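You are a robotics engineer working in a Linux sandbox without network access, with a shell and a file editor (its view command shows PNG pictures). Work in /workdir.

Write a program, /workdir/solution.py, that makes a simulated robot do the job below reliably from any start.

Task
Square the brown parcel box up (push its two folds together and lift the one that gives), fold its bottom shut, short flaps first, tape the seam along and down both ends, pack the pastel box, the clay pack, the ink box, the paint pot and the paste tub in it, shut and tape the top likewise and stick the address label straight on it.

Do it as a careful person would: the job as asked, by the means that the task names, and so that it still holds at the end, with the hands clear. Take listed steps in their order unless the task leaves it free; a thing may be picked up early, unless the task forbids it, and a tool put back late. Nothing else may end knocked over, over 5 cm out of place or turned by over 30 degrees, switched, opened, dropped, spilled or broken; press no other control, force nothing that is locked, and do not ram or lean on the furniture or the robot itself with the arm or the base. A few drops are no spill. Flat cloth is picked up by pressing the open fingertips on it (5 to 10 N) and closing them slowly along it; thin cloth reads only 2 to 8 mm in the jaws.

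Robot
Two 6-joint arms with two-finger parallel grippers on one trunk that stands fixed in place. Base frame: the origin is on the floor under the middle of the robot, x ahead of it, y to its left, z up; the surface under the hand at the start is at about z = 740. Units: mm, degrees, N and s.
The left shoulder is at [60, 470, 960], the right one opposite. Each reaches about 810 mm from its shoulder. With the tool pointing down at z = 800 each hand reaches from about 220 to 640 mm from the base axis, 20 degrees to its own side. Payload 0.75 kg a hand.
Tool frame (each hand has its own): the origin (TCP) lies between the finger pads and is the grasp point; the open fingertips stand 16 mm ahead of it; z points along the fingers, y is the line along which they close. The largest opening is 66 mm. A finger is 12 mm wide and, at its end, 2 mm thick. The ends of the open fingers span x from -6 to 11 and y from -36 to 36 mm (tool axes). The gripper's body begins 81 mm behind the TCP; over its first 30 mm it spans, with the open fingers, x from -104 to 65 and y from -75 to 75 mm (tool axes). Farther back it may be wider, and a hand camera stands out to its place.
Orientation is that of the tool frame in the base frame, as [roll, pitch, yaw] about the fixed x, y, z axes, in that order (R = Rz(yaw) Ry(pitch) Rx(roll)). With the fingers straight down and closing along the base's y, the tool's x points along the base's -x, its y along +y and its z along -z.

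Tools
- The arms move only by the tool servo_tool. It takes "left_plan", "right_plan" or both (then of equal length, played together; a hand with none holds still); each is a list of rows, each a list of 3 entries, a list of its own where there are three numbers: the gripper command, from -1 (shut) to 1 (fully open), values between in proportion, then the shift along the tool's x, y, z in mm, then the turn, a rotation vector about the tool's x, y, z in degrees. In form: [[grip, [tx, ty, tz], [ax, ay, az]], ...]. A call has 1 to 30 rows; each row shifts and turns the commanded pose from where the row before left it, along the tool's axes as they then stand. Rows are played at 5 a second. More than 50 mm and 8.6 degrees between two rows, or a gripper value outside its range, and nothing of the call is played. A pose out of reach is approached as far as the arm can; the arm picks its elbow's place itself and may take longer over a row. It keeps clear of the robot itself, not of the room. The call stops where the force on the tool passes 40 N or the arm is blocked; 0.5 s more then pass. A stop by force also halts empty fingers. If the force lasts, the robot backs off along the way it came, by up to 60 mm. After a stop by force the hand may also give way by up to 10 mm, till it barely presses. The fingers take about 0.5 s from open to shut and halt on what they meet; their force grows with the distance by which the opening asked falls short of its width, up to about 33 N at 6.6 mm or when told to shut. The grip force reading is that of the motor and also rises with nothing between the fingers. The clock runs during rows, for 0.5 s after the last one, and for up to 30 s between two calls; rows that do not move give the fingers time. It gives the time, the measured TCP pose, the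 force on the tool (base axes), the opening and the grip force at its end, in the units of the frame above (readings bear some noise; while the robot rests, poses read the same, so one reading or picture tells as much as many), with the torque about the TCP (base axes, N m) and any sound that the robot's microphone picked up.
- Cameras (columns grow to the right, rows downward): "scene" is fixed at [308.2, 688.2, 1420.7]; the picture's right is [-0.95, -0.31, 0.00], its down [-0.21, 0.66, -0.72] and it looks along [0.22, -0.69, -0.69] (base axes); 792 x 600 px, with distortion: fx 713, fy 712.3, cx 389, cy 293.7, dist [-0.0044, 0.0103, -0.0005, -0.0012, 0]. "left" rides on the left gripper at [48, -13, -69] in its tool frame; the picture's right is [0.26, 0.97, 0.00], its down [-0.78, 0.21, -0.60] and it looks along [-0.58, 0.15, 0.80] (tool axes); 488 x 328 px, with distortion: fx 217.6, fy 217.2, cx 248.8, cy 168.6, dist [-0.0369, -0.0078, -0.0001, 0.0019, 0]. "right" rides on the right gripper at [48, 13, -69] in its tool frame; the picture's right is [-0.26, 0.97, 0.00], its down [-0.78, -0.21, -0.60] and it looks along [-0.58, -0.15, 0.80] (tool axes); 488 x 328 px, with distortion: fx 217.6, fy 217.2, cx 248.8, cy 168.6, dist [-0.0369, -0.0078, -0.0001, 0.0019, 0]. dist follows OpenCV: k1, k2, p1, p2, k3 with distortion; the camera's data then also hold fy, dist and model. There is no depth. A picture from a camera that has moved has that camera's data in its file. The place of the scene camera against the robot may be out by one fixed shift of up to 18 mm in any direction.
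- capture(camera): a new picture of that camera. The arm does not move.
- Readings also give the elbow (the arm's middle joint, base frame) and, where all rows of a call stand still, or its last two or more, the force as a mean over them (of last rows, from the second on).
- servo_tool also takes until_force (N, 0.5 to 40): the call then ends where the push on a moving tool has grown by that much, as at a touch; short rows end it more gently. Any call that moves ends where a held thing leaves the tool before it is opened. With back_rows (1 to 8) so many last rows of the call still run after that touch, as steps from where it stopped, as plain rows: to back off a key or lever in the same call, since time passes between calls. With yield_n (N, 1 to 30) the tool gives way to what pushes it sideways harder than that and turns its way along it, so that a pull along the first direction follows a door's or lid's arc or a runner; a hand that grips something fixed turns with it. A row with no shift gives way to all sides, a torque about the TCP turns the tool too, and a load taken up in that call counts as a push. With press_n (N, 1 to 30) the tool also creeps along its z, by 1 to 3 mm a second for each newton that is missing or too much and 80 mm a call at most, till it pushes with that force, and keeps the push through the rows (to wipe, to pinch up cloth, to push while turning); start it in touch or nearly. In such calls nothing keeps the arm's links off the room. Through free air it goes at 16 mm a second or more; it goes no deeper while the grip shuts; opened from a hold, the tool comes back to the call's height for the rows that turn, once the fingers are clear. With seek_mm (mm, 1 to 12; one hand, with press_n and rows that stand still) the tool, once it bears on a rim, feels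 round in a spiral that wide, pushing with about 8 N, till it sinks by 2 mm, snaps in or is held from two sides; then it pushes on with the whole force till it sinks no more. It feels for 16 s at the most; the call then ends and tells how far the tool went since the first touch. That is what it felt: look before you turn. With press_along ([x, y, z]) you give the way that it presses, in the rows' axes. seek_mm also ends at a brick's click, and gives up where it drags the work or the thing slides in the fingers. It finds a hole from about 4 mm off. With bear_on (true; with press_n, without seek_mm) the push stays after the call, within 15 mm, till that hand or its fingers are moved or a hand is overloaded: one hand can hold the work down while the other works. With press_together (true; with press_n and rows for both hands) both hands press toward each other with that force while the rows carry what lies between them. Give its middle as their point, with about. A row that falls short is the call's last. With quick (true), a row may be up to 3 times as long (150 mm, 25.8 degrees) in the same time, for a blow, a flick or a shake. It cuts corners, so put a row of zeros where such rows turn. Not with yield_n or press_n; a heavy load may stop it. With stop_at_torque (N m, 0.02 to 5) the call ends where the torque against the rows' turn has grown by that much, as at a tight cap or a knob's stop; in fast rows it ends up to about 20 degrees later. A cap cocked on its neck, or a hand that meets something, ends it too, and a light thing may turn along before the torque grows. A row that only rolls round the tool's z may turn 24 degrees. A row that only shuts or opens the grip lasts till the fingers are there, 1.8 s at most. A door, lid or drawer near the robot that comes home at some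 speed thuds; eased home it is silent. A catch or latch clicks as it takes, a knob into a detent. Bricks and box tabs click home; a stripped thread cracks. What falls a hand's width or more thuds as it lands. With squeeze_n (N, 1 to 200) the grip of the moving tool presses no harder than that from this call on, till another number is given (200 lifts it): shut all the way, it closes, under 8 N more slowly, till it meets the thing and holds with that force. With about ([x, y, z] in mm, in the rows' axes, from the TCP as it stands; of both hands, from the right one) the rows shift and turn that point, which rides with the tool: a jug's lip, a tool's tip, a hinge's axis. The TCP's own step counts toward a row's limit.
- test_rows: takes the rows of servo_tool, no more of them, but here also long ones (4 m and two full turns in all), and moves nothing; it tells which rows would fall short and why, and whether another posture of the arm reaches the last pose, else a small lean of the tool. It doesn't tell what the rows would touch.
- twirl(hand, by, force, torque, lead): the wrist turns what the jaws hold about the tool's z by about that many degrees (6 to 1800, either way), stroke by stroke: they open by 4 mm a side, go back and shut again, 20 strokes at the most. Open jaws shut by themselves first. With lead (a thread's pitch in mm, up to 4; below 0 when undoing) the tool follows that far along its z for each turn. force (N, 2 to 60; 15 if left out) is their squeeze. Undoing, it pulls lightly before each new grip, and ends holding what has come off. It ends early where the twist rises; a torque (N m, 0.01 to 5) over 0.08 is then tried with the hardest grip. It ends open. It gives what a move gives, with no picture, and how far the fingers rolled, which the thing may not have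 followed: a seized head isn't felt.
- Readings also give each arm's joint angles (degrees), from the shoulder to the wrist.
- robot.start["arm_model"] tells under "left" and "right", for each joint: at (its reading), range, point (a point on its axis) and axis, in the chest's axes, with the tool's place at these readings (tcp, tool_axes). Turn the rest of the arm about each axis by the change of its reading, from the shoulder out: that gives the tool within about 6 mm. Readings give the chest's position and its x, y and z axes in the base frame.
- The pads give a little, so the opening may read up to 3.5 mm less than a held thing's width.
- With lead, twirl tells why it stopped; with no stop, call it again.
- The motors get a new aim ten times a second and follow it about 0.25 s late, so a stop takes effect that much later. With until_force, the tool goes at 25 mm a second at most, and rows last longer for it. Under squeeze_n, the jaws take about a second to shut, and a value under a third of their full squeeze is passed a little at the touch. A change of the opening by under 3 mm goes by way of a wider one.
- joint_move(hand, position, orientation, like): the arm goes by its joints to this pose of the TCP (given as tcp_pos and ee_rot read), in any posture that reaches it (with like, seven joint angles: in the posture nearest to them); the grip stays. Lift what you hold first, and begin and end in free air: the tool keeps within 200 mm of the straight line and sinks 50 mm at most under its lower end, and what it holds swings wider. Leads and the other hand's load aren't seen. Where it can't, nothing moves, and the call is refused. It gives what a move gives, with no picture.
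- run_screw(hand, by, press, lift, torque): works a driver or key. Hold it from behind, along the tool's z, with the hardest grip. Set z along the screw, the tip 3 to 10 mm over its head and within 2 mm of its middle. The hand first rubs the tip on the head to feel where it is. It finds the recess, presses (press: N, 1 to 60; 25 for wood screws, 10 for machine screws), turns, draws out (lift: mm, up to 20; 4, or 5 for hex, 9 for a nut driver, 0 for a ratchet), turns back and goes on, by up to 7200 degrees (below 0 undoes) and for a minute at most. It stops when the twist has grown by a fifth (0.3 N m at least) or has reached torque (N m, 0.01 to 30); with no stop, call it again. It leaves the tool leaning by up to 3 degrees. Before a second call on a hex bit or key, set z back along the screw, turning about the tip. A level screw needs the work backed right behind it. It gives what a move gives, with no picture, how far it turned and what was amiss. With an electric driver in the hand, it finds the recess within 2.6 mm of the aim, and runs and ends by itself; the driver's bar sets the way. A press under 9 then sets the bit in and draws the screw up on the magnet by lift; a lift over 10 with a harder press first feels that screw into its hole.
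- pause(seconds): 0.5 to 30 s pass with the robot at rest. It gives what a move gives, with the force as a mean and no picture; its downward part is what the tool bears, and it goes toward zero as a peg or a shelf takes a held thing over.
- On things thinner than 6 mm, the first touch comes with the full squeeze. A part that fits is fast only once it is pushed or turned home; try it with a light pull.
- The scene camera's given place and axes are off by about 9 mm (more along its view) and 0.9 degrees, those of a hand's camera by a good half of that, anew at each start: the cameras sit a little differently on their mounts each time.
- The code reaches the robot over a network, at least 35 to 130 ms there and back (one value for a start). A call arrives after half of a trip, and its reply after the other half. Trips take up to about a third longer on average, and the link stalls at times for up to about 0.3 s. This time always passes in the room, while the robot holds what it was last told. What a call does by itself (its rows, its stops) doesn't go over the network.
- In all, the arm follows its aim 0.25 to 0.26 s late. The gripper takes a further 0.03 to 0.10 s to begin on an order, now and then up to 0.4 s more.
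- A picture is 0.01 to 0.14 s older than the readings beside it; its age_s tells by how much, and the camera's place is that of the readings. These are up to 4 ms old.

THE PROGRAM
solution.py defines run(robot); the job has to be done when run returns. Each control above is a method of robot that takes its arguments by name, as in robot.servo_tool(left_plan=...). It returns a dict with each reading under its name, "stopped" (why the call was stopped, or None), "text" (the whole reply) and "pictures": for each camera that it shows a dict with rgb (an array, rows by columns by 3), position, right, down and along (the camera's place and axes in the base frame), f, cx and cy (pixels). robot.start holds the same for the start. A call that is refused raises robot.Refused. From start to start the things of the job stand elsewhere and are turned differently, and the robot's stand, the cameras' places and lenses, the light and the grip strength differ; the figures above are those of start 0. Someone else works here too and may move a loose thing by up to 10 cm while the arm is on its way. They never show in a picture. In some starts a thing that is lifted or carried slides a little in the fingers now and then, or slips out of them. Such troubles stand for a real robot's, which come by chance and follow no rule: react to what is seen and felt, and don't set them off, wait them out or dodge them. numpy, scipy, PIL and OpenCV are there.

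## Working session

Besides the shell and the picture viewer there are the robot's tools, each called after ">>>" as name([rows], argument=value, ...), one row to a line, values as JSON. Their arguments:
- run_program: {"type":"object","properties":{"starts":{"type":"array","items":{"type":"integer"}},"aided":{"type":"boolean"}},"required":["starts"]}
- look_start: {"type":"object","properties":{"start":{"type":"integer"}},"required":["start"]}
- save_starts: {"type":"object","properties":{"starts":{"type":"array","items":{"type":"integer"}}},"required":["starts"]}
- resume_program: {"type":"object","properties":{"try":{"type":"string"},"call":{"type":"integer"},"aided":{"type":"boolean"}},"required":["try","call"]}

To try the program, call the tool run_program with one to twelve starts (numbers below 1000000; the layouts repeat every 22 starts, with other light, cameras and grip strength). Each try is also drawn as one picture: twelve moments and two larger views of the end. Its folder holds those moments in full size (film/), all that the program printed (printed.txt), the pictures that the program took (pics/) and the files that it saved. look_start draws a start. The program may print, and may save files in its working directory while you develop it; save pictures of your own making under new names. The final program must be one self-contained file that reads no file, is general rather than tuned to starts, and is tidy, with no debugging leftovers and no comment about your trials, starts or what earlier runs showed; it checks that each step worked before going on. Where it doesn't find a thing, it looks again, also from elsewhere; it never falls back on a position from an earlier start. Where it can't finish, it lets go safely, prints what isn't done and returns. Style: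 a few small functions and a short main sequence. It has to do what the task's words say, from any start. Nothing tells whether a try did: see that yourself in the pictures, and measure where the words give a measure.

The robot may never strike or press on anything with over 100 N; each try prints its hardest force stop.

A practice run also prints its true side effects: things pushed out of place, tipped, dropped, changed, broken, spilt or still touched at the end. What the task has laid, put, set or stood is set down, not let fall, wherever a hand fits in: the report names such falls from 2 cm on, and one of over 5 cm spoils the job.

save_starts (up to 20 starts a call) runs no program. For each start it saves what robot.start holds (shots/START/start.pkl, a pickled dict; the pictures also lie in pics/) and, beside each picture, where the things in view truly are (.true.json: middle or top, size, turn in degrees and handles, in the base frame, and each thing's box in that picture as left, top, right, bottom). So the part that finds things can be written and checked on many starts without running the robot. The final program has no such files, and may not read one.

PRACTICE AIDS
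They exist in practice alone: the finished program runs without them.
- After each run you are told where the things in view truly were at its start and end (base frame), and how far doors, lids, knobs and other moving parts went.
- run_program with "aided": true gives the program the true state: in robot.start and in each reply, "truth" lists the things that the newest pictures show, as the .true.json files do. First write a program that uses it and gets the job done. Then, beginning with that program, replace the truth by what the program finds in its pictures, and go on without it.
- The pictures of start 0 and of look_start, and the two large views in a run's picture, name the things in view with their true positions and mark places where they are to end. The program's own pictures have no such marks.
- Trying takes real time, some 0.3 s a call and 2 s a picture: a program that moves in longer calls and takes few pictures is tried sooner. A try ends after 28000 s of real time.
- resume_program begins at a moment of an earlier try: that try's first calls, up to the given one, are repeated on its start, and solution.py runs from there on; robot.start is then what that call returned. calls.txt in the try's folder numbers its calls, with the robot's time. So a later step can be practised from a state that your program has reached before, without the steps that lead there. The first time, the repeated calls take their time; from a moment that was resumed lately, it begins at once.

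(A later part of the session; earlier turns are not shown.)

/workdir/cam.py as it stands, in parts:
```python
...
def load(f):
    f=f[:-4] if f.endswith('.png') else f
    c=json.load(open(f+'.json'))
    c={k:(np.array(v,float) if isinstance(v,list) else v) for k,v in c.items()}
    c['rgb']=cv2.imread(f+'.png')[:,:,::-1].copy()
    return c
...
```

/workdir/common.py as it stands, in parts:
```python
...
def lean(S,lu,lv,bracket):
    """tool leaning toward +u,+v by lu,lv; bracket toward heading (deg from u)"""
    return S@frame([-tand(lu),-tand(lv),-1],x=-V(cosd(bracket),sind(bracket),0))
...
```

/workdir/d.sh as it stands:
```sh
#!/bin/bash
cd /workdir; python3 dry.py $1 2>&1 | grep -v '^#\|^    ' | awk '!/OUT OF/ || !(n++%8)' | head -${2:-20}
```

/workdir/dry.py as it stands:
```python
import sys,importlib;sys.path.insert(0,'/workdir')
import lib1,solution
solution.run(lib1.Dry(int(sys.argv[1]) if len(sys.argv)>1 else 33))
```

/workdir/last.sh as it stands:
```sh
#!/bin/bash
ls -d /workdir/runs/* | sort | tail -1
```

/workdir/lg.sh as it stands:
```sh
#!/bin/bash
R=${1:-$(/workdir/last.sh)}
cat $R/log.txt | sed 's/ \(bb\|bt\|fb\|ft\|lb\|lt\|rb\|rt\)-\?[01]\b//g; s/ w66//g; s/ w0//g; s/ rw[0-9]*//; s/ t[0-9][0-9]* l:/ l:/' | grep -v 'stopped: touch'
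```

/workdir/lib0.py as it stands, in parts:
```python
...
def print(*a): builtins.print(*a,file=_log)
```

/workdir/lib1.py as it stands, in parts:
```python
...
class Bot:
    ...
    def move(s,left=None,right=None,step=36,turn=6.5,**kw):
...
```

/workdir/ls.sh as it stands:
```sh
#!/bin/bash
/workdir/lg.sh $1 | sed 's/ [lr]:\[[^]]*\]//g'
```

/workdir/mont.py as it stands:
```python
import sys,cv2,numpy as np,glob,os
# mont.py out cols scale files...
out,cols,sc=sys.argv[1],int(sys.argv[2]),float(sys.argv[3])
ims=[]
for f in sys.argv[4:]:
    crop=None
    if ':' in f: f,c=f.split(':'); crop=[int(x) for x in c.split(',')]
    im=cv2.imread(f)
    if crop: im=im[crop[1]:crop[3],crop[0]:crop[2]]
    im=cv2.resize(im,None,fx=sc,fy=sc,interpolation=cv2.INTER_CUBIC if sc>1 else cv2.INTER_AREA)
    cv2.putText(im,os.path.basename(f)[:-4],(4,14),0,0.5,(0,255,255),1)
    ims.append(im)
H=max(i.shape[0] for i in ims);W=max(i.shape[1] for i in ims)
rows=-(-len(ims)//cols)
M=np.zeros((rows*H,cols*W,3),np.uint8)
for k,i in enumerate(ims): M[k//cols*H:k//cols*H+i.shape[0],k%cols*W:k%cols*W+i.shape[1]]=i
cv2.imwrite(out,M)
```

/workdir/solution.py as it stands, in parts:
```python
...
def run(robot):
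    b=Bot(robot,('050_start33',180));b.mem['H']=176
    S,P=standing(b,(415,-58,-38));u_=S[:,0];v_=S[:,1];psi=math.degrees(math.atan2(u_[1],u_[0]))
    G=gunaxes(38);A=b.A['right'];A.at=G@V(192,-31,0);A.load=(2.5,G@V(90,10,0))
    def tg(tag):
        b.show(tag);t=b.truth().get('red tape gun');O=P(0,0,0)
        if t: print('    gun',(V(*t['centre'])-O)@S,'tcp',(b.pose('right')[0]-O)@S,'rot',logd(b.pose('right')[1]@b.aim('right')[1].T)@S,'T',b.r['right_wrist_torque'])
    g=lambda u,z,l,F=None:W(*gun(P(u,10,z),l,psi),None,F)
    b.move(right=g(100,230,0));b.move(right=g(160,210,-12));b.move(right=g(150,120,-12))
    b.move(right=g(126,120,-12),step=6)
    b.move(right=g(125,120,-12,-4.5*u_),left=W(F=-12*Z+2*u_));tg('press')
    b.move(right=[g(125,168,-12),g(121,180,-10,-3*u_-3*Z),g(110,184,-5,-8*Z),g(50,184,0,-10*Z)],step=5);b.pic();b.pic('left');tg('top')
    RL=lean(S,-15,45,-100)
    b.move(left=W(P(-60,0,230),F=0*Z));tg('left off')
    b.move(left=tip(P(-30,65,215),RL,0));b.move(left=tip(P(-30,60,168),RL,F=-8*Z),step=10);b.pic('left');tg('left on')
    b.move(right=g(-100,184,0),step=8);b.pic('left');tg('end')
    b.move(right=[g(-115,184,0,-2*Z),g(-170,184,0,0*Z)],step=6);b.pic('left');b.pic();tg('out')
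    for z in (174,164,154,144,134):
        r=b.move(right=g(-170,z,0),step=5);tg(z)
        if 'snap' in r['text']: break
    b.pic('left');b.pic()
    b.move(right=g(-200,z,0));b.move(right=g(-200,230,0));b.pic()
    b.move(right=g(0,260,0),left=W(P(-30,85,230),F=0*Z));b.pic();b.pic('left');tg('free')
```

```bash
cd /workdir; for n in 036 037 038 040 043; do echo "## $n"; ./ls.sh runs/${n}_start33 | cut -c1-170; done; python3 - <<'E'
import pickle
L=pickle.load(open('layouts.pkl','rb'));print(type(L),len(L));x=L[0] if isinstance(L,list) else L[list(L)[0]];print(str(x)[:600])
E
```

```text
## 036
--- 19 24 2.5 -1.1 0.6
#7 down e[0 0 7] F[-10 11 14] e[-2 1 5] F[-13 -6 18] | box[465 -25 742] y-90 t0 lw2
#12 touch e[0 -1 7] F[-8 7 12] e[0 0 0] F[-4 -1 2] | box[466 -19 742] y-90 t0 lw2
#13 sq e[4 -4 7] F[-5 13 13] e[1 2 1] F[-3 -9 2] | box[468 -20 742] y-91 t0 lw2
#14 up6 e[4 -4 7] F[-4 19 15] e[2 2 3] F[1 -17 -3] | box[469 -20 742] y-91 t0 lw6
#15 up11 e[4 -4 7] F[-2 16 13] e[5 2 6] F[1 -12 -1] | box[470 -20 742] y-90 t0 lw13
#16 up18 e[4 -4 7] F[-4 10 17] e[3 2 4] F[1 -8 -3] | box[469 -21 742] y-91 t0 lw19
#17 up28 e[4 -4 7] F[-1 3 11] e[4 -4 3] F[0 -5 -2] | box[469 -21 748] y-90 t3 lw21
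#18 up40 e[4 -4 7] F[-2 2 11] e[5 -5 3] F[0 -4 -2] | box[469 -22 746] y-90 t2 lw34
#19 up52 e[4 -4 7] F[0 1 9] e[3 -3 4] F[1 -2 -3] | box[469 -22 744] y-91 t1 lw49
#20 up62 e[4 -4 7] F[-1 0 8] e[4 -2 8] F[-1 -4 -1] | box[468 -23 745] y-91 t1 lw59
#22 back e[4 -4 7] F[-3 4 7] e[2 2 6] F[6 2 -1] | box[468 -22 742] y-91 t0 lw13
#23 back e[4 -5 7] F[-3 3 8] e[1 2 4] F[5 0 -2] | box[468 -22 742] y-91 t0 lw13
#24 rel e[2 0 5] F[1 -1 -2] e[0 1 4] F[-1 0 -3] | box[468 -22 742] y-91 t0 lw13
#25 rest e[2 0 7] F[2 -1 -3] e[1 1 6] F[0 1 -2] | box[468 -22 742] y-91 t0 lw13
## 037
  WARN #27 {'left fast': (0, 8)}
  WARN #31 {'left table': (-1, 10)}
#31 pin e[2 -7 12] F[-3 7 14] e[-1 -1 -1] F[0 0 0] | box[477 -25 742] y-90 t0
#33 touch e[2 -7 12] F[-4 5 14] e[1 5 2] F[-4 -6 3] | box[476 -24 742] y-89 t0
#34 up25 e[2 -7 12] F[-2 4 12] e[2 5 4] F[0 -2 -3] | box[476 -23 742] y-89 t0
#35 up40 e[3 -7 12] F[-2 3 11] e[2 3 3] F[-1 -2 -2] | box[476 -23 742] y-89 t0
#36 up60 e[3 -7 12] F[-2 2 12] e[2 2 5] F[0 -2 -4] | box[476 -21 742] y-89 t0
#37 up80 e[4 -7 13] F[-1 3 12] e[4 -2 6] F[-6 -6 1] | box[476 -19 742] y-88 t0 bb5
#38 up100 e[3 -7 13] F[-3 3 11] e[5 -2 8] F[-5 -5 1] | box[477 -19 742] y-88 t0 bb8
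#39 up112 e[3 -7 13] F[-2 3 11] e[3 1 10] F[-5 -4 0] | box[477 -19 742] y-88 t0 bb3
#40 back e[4 -8 13] F[0 1 11] e[1 2 5] F[6 2 -1] | box[477 -19 742] y-88 t0 bb3
#41 up118 e[4 -8 13] F[-2 1 11] e[1 2 9] F[-5 -6 0] | box[477 -19 742] y-88 t0 bb2
#42 back e[4 -8 13] F[-1 1 9] e[2 2 6] F[6 2 -2] | box[477 -19 742] y-88 t0 bb2
#43 up124 e[4 -8 13] F[0 1 11] e[1 2 10] F[-5 -5 -1] | box[477 -19 742] y-88 t0 bb2
#44 back e[4 -8 13] F[-1 1 11] e[1 1 6] F[6 2 -1] | box[477 -19 742] y-88 t0 bb2
#45 wait e[4 -8 13] F[0 1 12] e[1 1 6] F[4 1 -2] | box[477 -19 742] y-88 t0 bb2
  WARN #46 {'left table': (-1, 0)}
#46 rel e[2 -2 6] F[2 -6 -3] e[1 0 6] F[1 1 -3] | box[477 -19 742] y-88 t0 bb2 lw58
## 038
#52 in e[2 -2 6] F[3 -1 -2] e[0 3 9] F[-2 -3 3] | box[477 -18 742] y-88 t0 bb2 lw58
#56 grip e[2 -1 7] F[3 -1 -3] e[0 3 10] F[0 2 -1] w3 | box[469 -19 754] y-88 t7 bb-9 lw58
#57 lift e[2 -1 7] F[3 -1 -3] e[0 1 8] F[0 2 -3] w2 | box[426 -47 785] y-88 t19 lw68
#58 0.33 e[2 -1 7] F[3 -1 -3] e[-2 -1 6] F[1 0 -4] w2 | box[394 -8 877] y-117 t49 lw72
{'name': 'brown parcel box', 'centre': [394.0, -8.0, 877.0], 'size': [220.0, 91.0, 4.0], 'yaw': -117.0, 'tilt': 49, 'foot_top_z': [811.0, 942.0]}
#59 0.66 e[2 0 7] F[2 0 -2] e[-1 -2 5] F[0 0 -4] w2 | box[395 26 931] y-151 t80 lw72
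{'name': 'brown parcel box', 'centre': [395.0, 26.0, 931.0], 'size': [220.0, 91.0, 4.0], 'yaw': -151.0, 'tilt': 80, 'foot_top_z': [856.0, 1007.0]}
#60 1 e[1 0 7] F[2 0 -1] e[-3 -1 8] F[1 1 1] w2 | box[436 37 948] y180 t107 bb-2 lw70
{'name': 'brown parcel box', 'centre': [436.0, 37.0, 948.0], 'size': [220.0, 91.0, 4.0], 'yaw': 180.0, 'tilt': 107, 'foot_top_z': [902.0, 994.0]}
#63 down e[1 0 7] F[2 0 -1] e[-1 1 8] F[-4 -5 0] w2 | box[440 31 872] y180 t92 bb-2 lw70
{'name': 'brown parcel box', 'centre': [440.0, 31.0, 872.0], 'size': [220.0, 91.0, 4.0], 'yaw': 180.0, 'tilt': 92, 'foot_top_z': [826.0, 918.0]}
#64 open e[1 0 7] F[2 0 0] e[-1 1 8] F[-1 -1 -1] w53 | box[440 35 866] y179 t90 lw70
#66 out e[1 0 7] F[2 1 -1] e[1 -1 8] F[0 1 -2] w53 | box[440 35 866] y179 t90 lw70
{'name': 'brown parcel box', 'centre': [440.0, 35.0, 866.0], 'size': [220.0, 91.0, 4.0], 'yaw': 179.0, 'tilt': 90, 'foot_top_z': [821.0, 912.0]}
## 040
#68 in e[0 0 4] F[1 -3 2] w53 e[1 -3 11] F[2 2 0] w2 | box[438 27 874] y179 t93 bb-4 lw70
#69 grip e[-2 -1 3] F[-2 3 0] w3 e[-1 -2 11] F[2 2 0] w2 | box[436 28 871] y-180 t92 bb-5 fb-8 lw69
#70 up e[-7 -3 2] F[3 -9 0] w2 e[-2 1 8] F[-4 -3 -1] w2 | box[419 56 898] y-180 t91 bb-6 fb-9 lw71
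#72 sh135 e[4 3 3] F[-1 4 -2] w2 e[-4 2 8] F[-7 -6 -1] w2 | box[346 46 898] y-178 t92 bb-5 fb-9 lw127
#73 90 e[-4 -2 5] F[-3 3 -4] w2 e[-4 2 8] F[5 7 1] w2 | box[394 61 899] y180 t92 bb-6 fb-10 lw89
#74 open e[-4 -3 5] F[-1 -1 0] w53 e[-3 0 8] F[4 4 -1] w2 | box[411 58 900] y180 t92 bb-5 lw84
#75 rest e[-4 -3 5] F[0 0 0] w53 e[-3 0 8] F[4 4 0] w2 | box[411 57 900] y180 t92 bb-5 lw84
#76 rest e[-4 -2 4] F[0 1 -1] w53 e[-4 -2 10] F[2 2 -2] w2 | box[412 56 901] y180 t92 bb-5 lw84
#79 sh148 e[1 2 3] F[-3 8 0] w3 e[4 -7 8] F[-4 -9 -3] w2 | box[347 34 896] y-177 t91 bb-5 fb-7 lw135 rb-5
#80 90 e[-5 -4 5] F[-4 2 0] w2 e[-2 2 10] F[5 6 2] w2 | box[409 59 898] y-180 t91 bb-6 fb-9 lw84 rb-2
#81 open e[-5 -4 5] F[1 -1 1] w53 e[-2 1 9] F[4 5 0] w2 | box[410 59 901] y180 t92 bb-5 lw84 rb-2
#82 rest e[-5 -4 4] F[1 -1 0] w53 e[-2 0 9] F[3 3 -1] w2 | box[410 58 901] y180 t92 bb-5 lw84 rb-2
#83 rest e[-4 -4 4] F[0 1 0] w53 e[-2 -1 11] F[1 1 -1] w2 | box[410 57 903] y180 t92 bb-5 lw84 rb-2
#86 sh160 e[9 7 3] F[-2 10 0] w3 e[6 -10 8] F[-6 -10 -3] w4 | box[345 33 899] y-171 t91 bb-4 fb-7 lw135 rb-6
#87 90 e[-6 -3 4] F[-4 2 0] w3 e[-3 3 8] F[6 8 1] w2 | box[407 61 899] y180 t92 bb-5 fb-10 lw85 rb-2
#88 open e[-6 -3 4] F[-1 1 -1] w53 e[-2 1 8] F[5 5 0] w2 | box[406 59 899] y179 t92 bb-5 lw85 rb-2
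#89 rest e[-6 -3 5] F[0 0 0] w53 e[-2 1 8] F[4 4 -1] w2 | box[406 59 899] y179 t92 bb-5 lw85 rb-2
#90 rest e[-6 -3 5] F[1 0 1] w53 e[-2 -1 9] F[1 1 -2] w2 | box[407 58 901] y180 t92 bb-5 lw85
#93 sh170 e[10 9 4] F[-2 11 -1] w4 e[8 -10 9] F[-6 -11 -3] w5 | box[341 31 898] y-166 t90 bb-4 fb-6 lw135 rb-7
#94 90 e[-4 -4 7] F[-4 2 -2] w2 e[-2 2 7] F[6 7 0] w2 | box[408 61 902] y-180 t93 bb-4 fb-12 lw84
#95 open e[1 -1 7] F[2 1 3] w52 e[2 -4 5] F[2 -1 -3] w3 | box[413 55 908] y-175 t96 fb-10 lw79
#96 rest e[1 -1 7] F[1 1 2] w52 e[2 -4 6] F[2 -1 -3] w3 | box[414 54 909] y-175 t96 fb-10 lw79
#97 rest e[1 0 8] F[2 2 3] w52 e[2 -5 7] F[1 -2 -4] w3 | box[415 54 910] y-176 t96 fb-10 lw79
## 043
#87 down e[-2 -1 8] F[2 -2 2] w53 e[-1 -1 8] F[0 1 -3] w53 | box[478 -2 866] y141 t90 lw83 rb-2
[419.2 -59.5 740. ] [ 77.7 -62.9  -0. ]
#89 at e[-1 0 7] F[0 -2 2] e[0 1 9] F[10 3 0] | box[478 -2 866] y141 t90 lw83 rb-2
#90 0 e[-1 0 7] F[-3 5 -1] e[1 0 9] F[9 2 1] | box[478 -2 866] y141 t90 lw83
#91 10 e[3 -1 8] F[-4 6 0] e[-7 8 12] F[9 2 0] | box[486 2 866] y153 t90 bb-2 fb-2 lb11 lw68 rb11
#92 20 e[6 2 8] F[-3 6 0] e[-13 13 10] F[9 3 0] | box[495 5 866] y170 t90 lb4 lw46 rb4
#93 35 e[4 2 5] F[-3 6 0] e[-11 9 6] F[8 4 1] | box[496 -4 866] y176 t90 lw36 rb3
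#94 50 e[2 1 4] F[-3 5 0] e[-10 8 4] F[7 3 -1] | box[496 10 866] y-173 t90 lw35 rb2
#95 70 e[-1 1 2] F[-3 6 0] e[-3 1 3] F[6 1 0] | box[496 44 866] y-161 t90 lw45 rb2
#96 90 e[-3 1 1] F[0 -1 2] e[-1 -4 1] F[1 0 2] | box[499 48 866] y-161 t90 lw48 rb2
#97 110 e[0 -5 20] F[1 -1 17] e[4 -9 0] F[0 0 2] | box[500 44 866] y-161 t90 bt3 lw48
#98 125 e[-6 0 5] F[3 -6 2] e[9 -12 1] F[-3 -2 1] | box[491 50 866] y-163 t90 lw56
#99 140 e[-7 -1 6] F[2 -6 1] e[12 -16 2] F[-3 -2 0] | box[490 50 866] y-164 t90 lw56
#100 155 e[-7 1 1] F[3 -6 -1] e[15 -18 3] F[-6 -2 0] | box[490 50 866] y-164 t90 lw56
#101 170 e[-8 -1 3] F[2 -6 -1] e[16 -19 4] F[-4 -1 1] | box[490 50 866] y-164 t90 lw56
#105 short e[-1 -1 9] F[2 -5 0] e[0 -1 11] F[2 0 -2] | box[498 61 866] y-165 t90 lw61
<class 'dict'> 22
{'brown parcel box': {'name': 'brown parcel box', 'centre': [474.0, -17.0, 742.0], 'size': [220.0, 91.0, 4.0], 'yaw': -87.0, 'tilt': 0, 'foot_top_z': [740.0, 743.0], 'box': [76, -22, 99, 56]}, 'pastel box': {'name': 'pastel box', 'centre': [565.0, 349.0, 757.0], 'size': [100.0, 52.0, 22.0], 'yaw': -66.0, 'tilt': 0, 'foot_top_z': [746.0, 768.0], 'box': [224, 109, 291, 153]}, 'brown parcel box inside': {'name': 'brown parcel box inside', 'top': [435.0, -18.0, 823.0], 'size': [208.0, 148.0], 'yaw': -87.0}, 'clay pack': {'name': 'clay pack', 'centre': [474.0, 357.0, 760.0], 'size': [85.0, 40.0, 28
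```

```bash
cd /workdir; python3 - <<'E'
s=open('solution.py').read()
i=s.index("    b.move(right=g(-100,184,0)")
s=s[:i]+"""    b.move(right=[g(0,184,-15),g(-100,184,-24)],step=8);b.pic('left');tg('end')
    b.move(right=[g(-112,184,-24,-2*Z),g(-165,200,-24,0*Z)],step=6);b.pic('left');b.pic();tg('out')
    for z in (190,180,170,160,150,140):
        r=b.move(right=g(-165,z,-25),step=5);tg(z)
        if 'snap' in r['text']: break
    b.pic('left');b.pic()
    b.move(right=g(-185,z,-28));b.move(right=g(-185,230,-28));b.pic()
    b.move(right=g(0,260,-15),left=W(P(-30,85,230),F=0*Z));b.pic();b.pic('left');tg('free')
    b.go(left=W(P(-230,20,250),lean(S,-45,0,0),1));b.pic('left')
"""
open('solution.py','w').write(s)
E
./d.sh 33
```

```text
  WARN #208 {'right J6': (-2, 3)}
  WARN #210 {'right J6': (-2, 0)}
```

>>> resume_program(try="050_start33", call=180, aided=true)

```text
start 33: the program ran to its end; ended at 363 s after 34 calls; force stops 0; side effects: pc gun is still touched; picture: runs/053_start33/film.png
truly, at the start (base frame, mm): brown parcel box middle [465.0, -25.0, 742.0], turned -90.0 degrees; pastel box middle [524.0, 411.0, 757.0], turned 19.0 degrees; brown parcel box inside top [425.0, -25.0, 823.0], turned -90.0 degrees; clay pack middle [508.0, 320.0, 760.0], turned 19.0 degrees; ink box middle [529.0, 243.0, 773.0], turned 19.0 degrees; paint pot middle [607.0, 355.0, 769.0], turned 109.0 degrees; paste tub middle [619.0, 274.0, 764.0], turned 109.0 degrees; address label middle [679.0, -180.0, 815.0], turned -90.0 degrees; goods tray middle [550.0, 335.0, 745.0], turned 19.0 degrees; brown parcel box front bottom flap middle [379.0, -25.0, 742.0], turned to 0.0 degrees (shut 90.0, open 0.0); brown parcel box left bottom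 flap middle [383.0, 5.0, 748.0], turned to 0.0 degrees (shut 90.0, open 0.0); brown parcel box back bottom flap middle [379.0, -185.0, 751.0], turned to 0.0 degrees (shut 90.0, open 0.0); brown parcel box right bottom flap middle [383.0, -215.0, 745.0], turned to -0.0 degrees (shut 90.0, open 0.0); brown parcel box left wall middle [465.0, 5.0, 748.0], turned to 2.0 degrees (shut 90.0, open 0.0); brown parcel box back wall middle [465.0, -185.0, 751.0], turned to 178.0 degrees (shut 90.0, open 0.0); brown parcel box right wall middle [465.0, -215.0, 745.0], turned to 2.0 degrees (shut 90.0, open 0.0)
truly, at the end (base frame, mm): brown parcel box middle [294.0, 165.0, 866.0], turned -163.0 degrees; clay pack middle [508.0, 320.0, 760.0], turned 19.0 degrees; ink box middle [529.0, 243.0, 773.0], turned 19.0 degrees; paint pot middle [607.0, 355.0, 769.0], turned 109.0 degrees; paste tub middle [619.0, 274.0, 764.0], turned 109.0 degrees; address label middle [679.0, -180.0, 815.0], turned -90.0 degrees; brown parcel box front bottom flap middle [303.0, 135.0, 938.0], turned to 51.2 degrees (shut 90.0, open 0.0); red tape gun middle [469.0, -123.0, 1117.0], turned 178.0 degrees; brown parcel box right bottom flap middle [247.0, 64.0, 909.0], turned to 88.8 degrees (shut 90.0, open 0.0); brown parcel box back bottom flap middle [326.0, 38.0, 937.0], turned to 52.2 degrees (shut 90.0, open 0.0); brown parcel box right wall middle [208.0, 54.0, 866.0], turned to 87.6 degrees (shut 90.0, open 0.0); brown parcel box left bottom flap middle [382.0, 108.0, 909.0], turned to 88.8 degrees (shut 90.0, open 0.0); brown parcel box back wall middle [335.0, 7.0, 866.0], turned to 92.4 degrees (shut 90.0, open 0.0); brown parcel box front top flap middle [294.0, 165.0, 780.0], turned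 to 0.6 degrees (shut 90.0, open 0.0); brown parcel box back top flap middle [335.0, 8.0, 780.0], turned to 1.1 degrees (shut 90.0, open 0.0); brown parcel box left top flap middle [422.0, 119.0, 784.0], turned to 0.0 degrees (shut 90.0, open 0.0)
truly, parts that move: brown parcel box front bottom flap turns from 90 (shut) to 0 (open) degrees: 0 at the start, 0 to 90.3 on the way, 51.2 at the end; brown parcel box left bottom flap turns from 90 (shut) to 0 (open) degrees: 0 at the start, 0 to 90.1 on the way, 88.8 at the end; brown parcel box back bottom flap turns from 90 (shut) to 0 (open) degrees: 0 at the start, 0 to 89.4 on the way, 52.2 at the end; brown parcel box right bottom flap turns from 90 (shut) to 0 (open) degrees: -0 at the start, -0 to 90.1 on the way, 88.8 at the end; brown parcel box left wall turns from 90 (shut) to 0 (open) degrees: 2 at the start, 2 to 89.8 on the way, 87.6 at the end; brown parcel box back wall turns from 90 (shut) to 0 (open) degrees: 178 at the start, 90.2 to 178 on the way, 92.4 at the end; brown parcel box right wall turns from 90 (shut) to 0 (open) degrees: 2 at the start, 2 to 89.7 on the way, 87.6 at the end; brown parcel box right top flap turns from 90 (shut) to 0 (open) degrees: 0.1 at the start, 0.1 to 0.1 on the way, 0.1 at the end
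```

```bash
cd /workdir; ./lg.sh; R=$(./last.sh); python3 mont.py v/a.png 4 0.8 $(for f in $R/pics/*.png; do case $f in *scene*) echo $f:130,130,618,458;; *) echo $f;; esac; done)
```

```text
#185 press l:[382 -28 932] e[2 -1 9] F[-1 0 16] w50 r:[569 -164 1052] e[-5 6 11] F[11 -1 -4] w24 | box[465 7 866] y142 t90 bb89 fb90 lb90 lw90 rb90
    gun [195.7   7.1 249. ] tcp [187.6  11.5 312. ] rot [2.3 3.7 0. ] T [-0.7, -0.8, -0.06]
  #186 heard: rip, rip
#189 top l:[382 -28 932] e[2 -1 9] F[-2 1 17] w50 r:[502 -128 1095] e[17 -28 -21] F[10 0 -2] w23 | box[465 7 866] y142 t90 bb89 fb90 lb90 lw90 rb90
    gun [143.7 -10.7 297. ] tcp [112.   -1.9 354.7] rot [-4.  -6.5  1.8] T [-0.49, -0.64, 0.08]
#190 left off l:[367 -21 976] e[0 -1 6] F[-1 0 -4] w50 r:[485 -108 1095] e[0 -9 -21] F[5 4 -3] w22 | box[426 38 866] y145 t90 bb52 fb53 lb87 lw90 rb87
    gun [113.1  -4.1 293. ] tcp [ 86.8   3.3 354.7] rot [-3.7 -2.4  1.3] T [0.12, -0.18, -0.04]
#193 left on l:[433 20 928] e[0 1 9] F[-1 1 20] w33 r:[484 -108 1095] e[0 -9 -21] F[4 3 -3] w22 | box[501 70 866] y125 t90 bb52 fb90 lb90 lw90 rb90
    gun [111.6  -5.3 294. ] tcp [ 86.1   2.7 355.3] rot [-3.7 -2.   1.2] T [0.1, -0.06, -0.03]
  #194 heard: snap
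#195 end l:[431 19 929] e[-1 0 9] F[-2 2 21] w33 r:[468 -106 1069] e[43 -52 -18] F[14 -4 2] w26 bb52 fb90 lb90 lw89 rb90
    gun [ 99.4 -17.4 269. ] tcp [ 72.5  -4.9 329. ] rot [ -0.6 -16.3   2.5] T [-1.25, -1.23, 0.19]
#198 out l:[434 22 928] e[2 2 9] F[-3 3 19] w33 r:[373 -16 1108] e[-1 -3 5] F[2 0 -7] w22 | box[506 65 866] y119 t90 bb52 fb90 lb90 lw88 rb90
    gun [-68.  -11.1 297. ] tcp [-57.8   6.8 367.5] rot [0.8 0.6 0.3] T [0.0, -0.01, 0.02]
#199 190 l:[434 22 928] e[2 2 9] F[-1 3 19] w33 r:[374 -18 1099] e[-2 -3 8] F[0 0 -2] w22 | box[506 65 866] y119 t90 bb52 fb90 lb90 lw88 rb90
    gun [-68.  -11.1 289. ] tcp [-55.9   6.5 359.3] rot [1.2 0.5 0. ] T [-0.13, -0.09, 0.08]
#200 180 l:[434 22 928] e[2 2 8] F[-3 2 20] w33 r:[375 -17 1090] e[-2 -2 9] F[0 0 -1] w22 | box[506 65 866] y119 t90 bb52 fb90 lb90 lw88 rb90
    gun [-68.6 -10.3 280. ] tcp [-55.9   6.9 349.5] rot [1.4 0.6 0. ] T [-0.11, -0.09, 0.1]
#201 170 l:[434 22 928] e[2 2 8] F[-2 2 19] w33 r:[375 -18 1080] e[-2 -3 9] F[1 0 -2] w22 | box[506 65 866] y119 t90 bb52 fb90 lb90 lw88 rb90
    gun [-67.2 -10.5 270. ] tcp [-55.4   6.8 339.6] rot [1.4 0.6 0. ] T [-0.09, -0.09, 0.13]
#202 160 l:[435 22 928] e[2 3 8] F[-1 2 19] w33 r:[375 -17 1075] e[-2 -2 14] F[-1 -2 3] w22 | box[507 66 866] y119 t90 bb53 bt-2 fb90 lb90 lw88 rb90
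    gun [-68.8 -11.7 266. ] tcp [-55.7   7.3 335.2] rot [ 1.9  1.4 -0.4] T [-0.22, 0.15, 0.13]
#203 150 l:[435 22 928] e[3 3 8] F[-1 2 18] w33 r:[373 -16 1063] e[-3 -1 12] F[-1 -1 1] w22 | box[507 66 866] y119 t90 bb53 bt-2 fb90 lb90 lw88 rb90
    gun [-70.1 -16.5 256. ] tcp [-57.6   6.9 323. ] rot [ 1.3  1.5 -0.5] T [-0.21, 0.22, 0.08]
#204 140 l:[436 23 928] e[4 3 9] F[-1 3 18] w33 r:[373 -16 1054] e[-3 -1 13] F[-1 -1 2] w22 | box[508 67 866] y119 t90 bb52 bt-3 fb90 lb90 lw88 rb90
    gun [-70.4 -19.3 248. ] tcp [-57.8   6.9 313.5] rot [ 1.4  1.4 -0.4] T [-0.23, 0.14, 0.06]
  WARN #208 {'right J6': (-2, 3)}
  WARN #210 {'right J6': (-2, 0)}
#212 free l:[445 28 977] e[2 -1 7] F[1 -1 -3] w34 r:[482 -105 1185] e[-1 -7 8] F[-6 -3 -8] w22 | box[509 67 866] y119 t90 bb52 fb53 lb89 lw88 rb89
    gun [ 82.8 -18.9 376. ] tcp [ 82.5   3.9 445.3] rot [ 1.5  0.5 -0.3] T [0.16, -0.17, -0.03]
```

View /workdir/v/a.png

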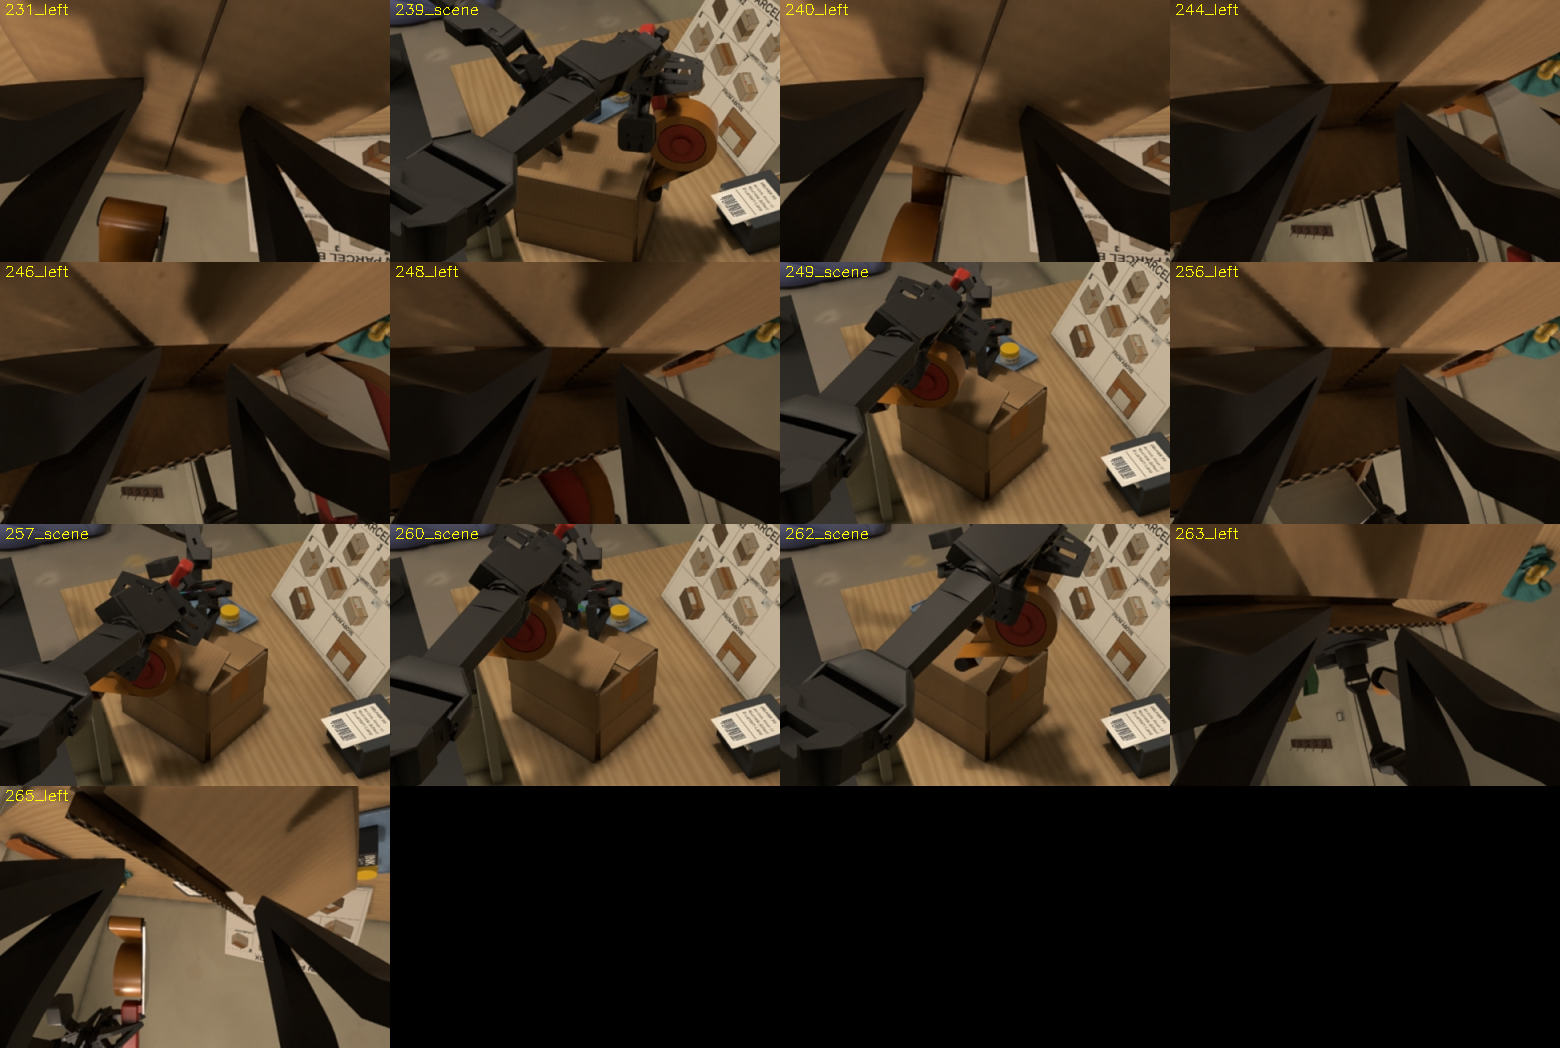

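```bash
cd /workdir; python3 - <<'E'
s=open('solution.py').read()
s=s.replace("b.move(right=[g(125,168,-12),g(121,180,-10,-3*u_-3*Z),g(110,184,-5,-8*Z),g(50,184,0,-10*Z)],step=5);","b.move(right=[g(125,160,-12),g(124,185,-12,-1*u_),g(120,196,-12,0*Z),g(100,196,-12)],step=5);tg('over');b.move(right=[g(100,184,-12),g(100,184,-12,-6*Z),g(50,184,-12)],step=5);")
open('solution.py','w').write(s)
E
./d.sh 33
```

```text
  WARN #208 {'right J6': (-2, 3)}
  WARN #210 {'right J6': (-2, 0)}
```

>>> resume_program(try="050_start33", call=180, aided=true)

```text
start 33: the program ran to its end; ended at 363 s after 34 calls; force stops 0; side effects: pc gun is still touched; picture: runs/054_start33/film.png
truly, at the start (base frame, mm): brown parcel box middle [465.0, -25.0, 742.0], turned -90.0 degrees; pastel box middle [524.0, 411.0, 757.0], turned 19.0 degrees; brown parcel box inside top [425.0, -25.0, 823.0], turned -90.0 degrees; clay pack middle [508.0, 320.0, 760.0], turned 19.0 degrees; ink box middle [529.0, 243.0, 773.0], turned 19.0 degrees; paint pot middle [607.0, 355.0, 769.0], turned 109.0 degrees; paste tub middle [619.0, 274.0, 764.0], turned 109.0 degrees; address label middle [679.0, -180.0, 815.0], turned -90.0 degrees; goods tray middle [550.0, 335.0, 745.0], turned 19.0 degrees; brown parcel box front bottom flap middle [379.0, -25.0, 742.0], turned to 0.0 degrees (shut 90.0, open 0.0); brown parcel box left bottom flap middle [383.0, 5.0, 748.0], turned to 0.0 degrees (shut 90.0, open 0.0); brown parcel box back bottom flap middle [379.0, -185.0, 751.0], turned to 0.0 degrees (shut 90.0, open 0.0); brown parcel box right bottom flap middle [383.0, -215.0, 745.0], turned to -0.0 degrees (shut 90.0, open 0.0); brown parcel box left wall middle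 [465.0, 5.0, 748.0], turned to 2.0 degrees (shut 90.0, open 0.0); brown parcel box back wall middle [465.0, -185.0, 751.0], turned to 178.0 degrees (shut 90.0, open 0.0); brown parcel box right wall middle [465.0, -215.0, 745.0], turned to 2.0 degrees (shut 90.0, open 0.0)
truly, at the end (base frame, mm): brown parcel box middle [466.0, 10.0, 866.0], turned 142.0 degrees; brown parcel box inside top [416.0, -55.0, 906.0], turned 142.0 degrees; clay pack middle [508.0, 320.0, 760.0], turned 19.0 degrees; ink box middle [529.0, 243.0, 773.0], turned 19.0 degrees; paint pot middle [607.0, 355.0, 769.0], turned 109.0 degrees; paste tub middle [619.0, 274.0, 764.0], turned 109.0 degrees; address label middle [679.0, -180.0, 815.0], turned -90.0 degrees; red tape gun middle [477.0, -114.0, 1121.0], turned 151.0 degrees; brown parcel box right wall middle [327.0, 13.0, 866.0], turned to 89.7 degrees (shut 90.0, open 0.0); brown parcel box right bottom flap middle [359.0, -12.0, 908.0], turned to 90.0 degrees (shut 90.0, open 0.0); brown parcel box right top flap middle [327.0, 13.0, 784.0], turned to 0.1 degrees (shut 90.0, open 0.0); brown parcel box front bottom flap middle [441.0, -23.0, 912.0], turned to 90.2 degrees (shut 90.0, open 0.0); brown parcel box back bottom flap middle [390.0, -87.0, 912.0], turned to 90.2 degrees (shut 90.0, open 0.0); brown parcel box left bottom flap middle [472.0, -98.0, 908.0], turned to 90.0 degrees (shut 90.0, open 0.0); brown parcel box back wall middle [365.0, -120.0, 866.0], turned to 90.3 degrees (shut 90.0, open 0.0); brown parcel box left wall middle [504.0, -123.0, 866.0], turned to 89.7 degrees (shut 90.0, open 0.0)
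truly, parts that move: brown parcel box front bottom flap turns from 90 (shut) to 0 (open) degrees: 0 at the start, 0 to 90.3 on the way, 90.2 at the end; brown parcel box left bottom flap turns from 90 (shut) to 0 (open) degrees: 0 at the start, 0 to 90 on the way, 90 at the end; brown parcel box back bottom flap turns from 90 (shut) to 0 (open) degrees: 0 at the start, 0 to 90.3 on the way, 90.2 at the end; brown parcel box right bottom flap turns from 90 (shut) to 0 (open) degrees: -0 at the start, -0 to 90 on the way, 90 at the end; brown parcel box left wall turns from 90 (shut) to 0 (open) degrees: 2 at the start, 2 to 89.7 on the way, 89.7 at the end; brown parcel box back wall turns from 90 (shut) to 0 (open) degrees: 178 at the start, 90.3 to 178 on the way, 90.3 at the end; brown parcel box right wall turns from 90 (shut) to 0 (open) degrees: 2 at the start, 2 to 89.7 on the way, 89.7 at the end; brown parcel box right top flap turns from 90 (shut) to 0 (open) degrees: 0.1 at the start, 0.1 to 0.1 on the way, 0.1 at the end
```

```bash
cd /workdir; ./ls.sh; R=$(./last.sh); python3 mont.py v/a.png 4 0.8 $(for f in $R/pics/*.png; do case $f in *scene*) echo $f:130,130,618,458;; *) echo $f;; esac; done)
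```

```text
#185 press e[2 -1 9] F[0 0 16] w49 e[-5 5 10] F[10 1 -4] w23 | box[465 7 866] y142 t90 bb89 fb90 lb90 lw90 rb90
    gun [196.3   6.3 249. ] tcp [188.1  11.3 311.5] rot [2.4 3.9 0.4] T [-0.6, -0.75, -0.04]
  #186 heard: rip, rip
#186 over e[2 -1 9] F[1 -1 16] w49 e[-1 -3 6] F[9 3 -1] w22 | box[465 7 866] y142 t90 bb89 fb90 lb90 lw90 rb90
    gun [178.    2.2 318. ] tcp [170.8   7.1 383.4] rot [ 1.2  1.1 -0.4] T [0.03, 0.15, 0.07]
  #187 heard: rip, rip
#189 top e[2 -1 9] F[-1 0 16] w49 e[0 -11 16] F[4 0 10] w22 | box[465 7 866] y142 t90 bb90 fb90 lb90 lw90 rb90
    gun [133.   -5.1 316. ] tcp [127.2   1.3 381.1] rot [ 1.3 -1.3 -0.9] T [0.23, 0.69, 0.12]
#190 left off e[1 -1 6] F[0 0 -2] w50 e[0 -11 16] F[5 1 10] w22 | box[466 7 866] y142 t90 bb90 fb90 lb90 lw90 rb90
    gun [133.   -5.1 316. ] tcp [127.3   1.2 381.1] rot [ 1.3 -1.2 -1. ] T [0.39, 0.57, 0.05]
#193 left on e[5 1 14] F[2 -2 20] w32 e[-1 -12 15] F[3 1 8] w22 | box[463 4 866] y142 t90 bb90 bt3 fb90 lb90 lw90 rb90
    gun [132.8  -6.5 316. ] tcp [126.7   0.4 380.3] rot [ 1.3 -1.4 -1.1] T [0.2, 0.53, 0.03]
  #194 heard: rip, rip, rip
#195 end e[5 1 14] F[2 -1 21] w32 e[2 -10 14] F[5 2 8] w22 | box[463 4 866] y142 t90 bb90 bt3 fb90 lb90 lw90
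    gun [  6.9  -4.6 297. ] tcp [ 13.9   3.2 360.9] rot [ 1.3 -1.2 -0.7] T [0.47, 0.84, 0.11]
#198 out e[5 1 14] F[1 -1 21] w32 e[-2 -1 7] F[3 3 -5] w22 | box[463 4 866] y142 t90 bb90 bt3 fb90 lb90 lw90 rb90
    gun [-66.   -0.6 305. ] tcp [-59.2   7.7 369.3] rot [ 1.2  0.7 -0.1] T [-0.1, 0.06, 0.04]
#199 190 e[5 1 14] F[2 -1 21] w32 e[-3 -2 8] F[0 0 -3] w22 | box[463 4 866] y142 t90 bb90 fb90 lb90 lw90 rb90
    gun [-65.4  -1.4 295. ] tcp [-56.9   7.  358.5] rot [ 1.5  0.7 -0.1] T [-0.08, -0.09, 0.0]
#200 180 e[5 1 14] F[0 0 22] w32 e[-2 -2 9] F[0 0 -1] w22 | box[463 4 866] y142 t90 bb90 fb90 lb90 lw90 rb90
    gun [-65.4  -1.4 286. ] tcp [-56.2   6.6 349.5] rot [1.3 0.8 0. ] T [-0.13, -0.02, 0.1]
#201 170 e[5 1 14] F[1 0 21] w32 e[-2 -2 8] F[0 0 -2] w22 | box[463 4 866] y142 t90 bb90 fb90 lb90 lw90 rb90
    gun [-65.4  -1.4 276. ] tcp [-56.    7.1 339.4] rot [1.4 0.7 0.1] T [-0.14, -0.03, 0.11]
#202 160 e[5 1 14] F[1 0 20] w32 e[-2 -2 9] F[0 -1 0] w22 | box[463 4 866] y142 t90 bb90 fb90 lb90 lw90 rb90
    gun [-65.4  -1.4 267. ] tcp [-55.6   7.2 329.9] rot [ 1.3  1.2 -0.4] T [0.11, 0.08, 0.08]
#203 150 e[5 1 14] F[1 -1 21] w32 e[0 -2 18] F[1 0 6] w22 | box[463 4 866] y142 t90 bb90 fb90 lb90 lw90 rb90
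    gun [-65.8   0.8 266. ] tcp [-54.5   8.7 328.6] rot [ 1.8  2.4 -1.7] T [-0.09, 0.36, 0.13]
#204 140 e[5 1 14] F[0 0 20] w32 e[1 -2 27] F[2 1 10] w22 | box[463 4 866] y142 t90 bb90 fb90 lb90 lw90 rb90
    gun [-66.4   1.6 265. ] tcp [-53.5   9.5 327.7] rot [ 3.   2.5 -1.8] T [-0.1, 0.34, 0.09]
  WARN #208 {'right J6': (-2, 3)}
  #208 heard: snap
  WARN #210 {'right J6': (-2, 0)}
#212 free e[2 -1 7] F[0 -1 -4] w34 e[-2 -7 7] F[-6 -3 -8] w22 | box[466 10 866] y142 t90 bb90 fb90 lb90 lw90 rb90
    gun [ 84.4  -6.3 380. ] tcp [ 82.5   3.7 444.7] rot [ 1.2  0.6 -0.2] T [0.15, -0.05, -0.06]
```

View /workdir/v/a.png

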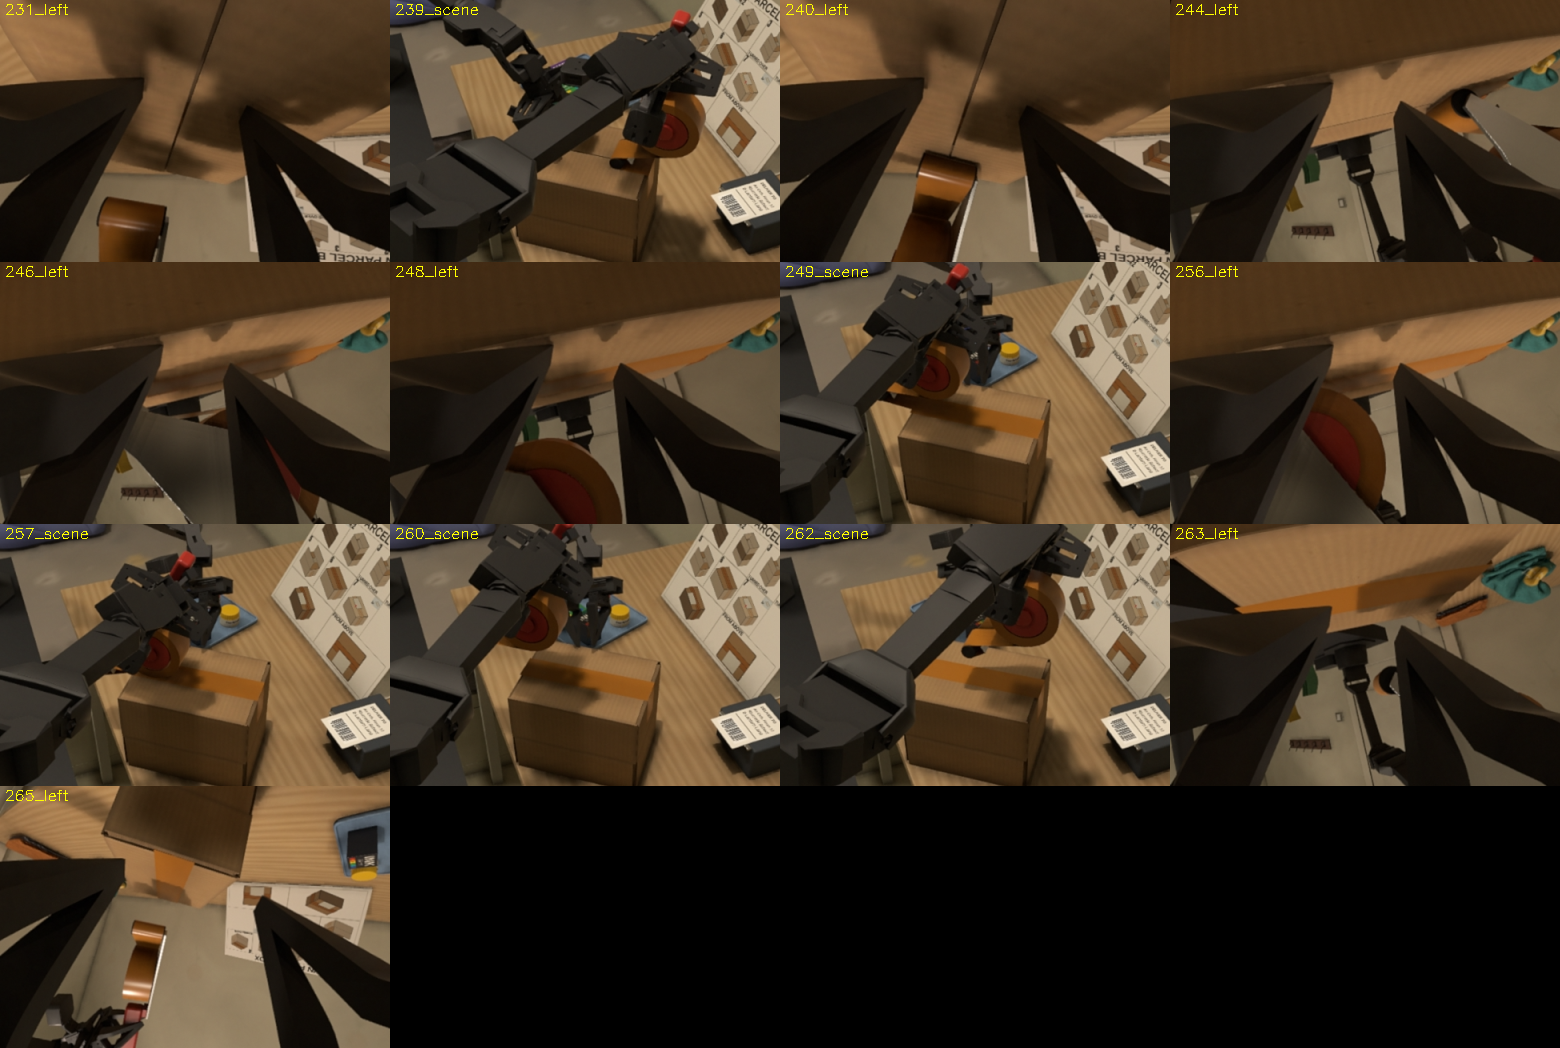

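```bash
cd /workdir; R=$(./last.sh); python3 mont.py v/a.png 3 2.5 $R/pics/265_left.png:120,20,320,200 $R/pics/263_left.png:60,20,260,200 $R/pics/262_scene.png:270,240,470,420 $R/film/11*.png:200,160,400,340 $R/pics/260_scene.png:270,240,470,420;  grep -n "" $R/calls.txt | tail -8
```

```text
207:207 353.2 s servo_tool
208:208 354.6 s servo_tool
209:209 354.8 s capture
210:210 356.6 s servo_tool
211:211 356.8 s capture
212:212 357.0 s capture
213:213 362.6 s servo_tool
214:214 362.8 s capture[ WARN:0@0.079] global loadsave.cpp:275 findDecoder imread_('/workdir/runs/054_start33/film/11*.png'): can't open/read file: check file path/integrity
Traceback (most recent call last):
  File "/workdir/mont.py", line 9, in <module>
    if crop: im=im[crop[1]:crop[3],crop[0]:crop[2]]
                ~~^^^^^^^^^^^^^^^^^^^^^^^^^^^^^^^^^
TypeError: 'NoneType' object is not subscriptable
```

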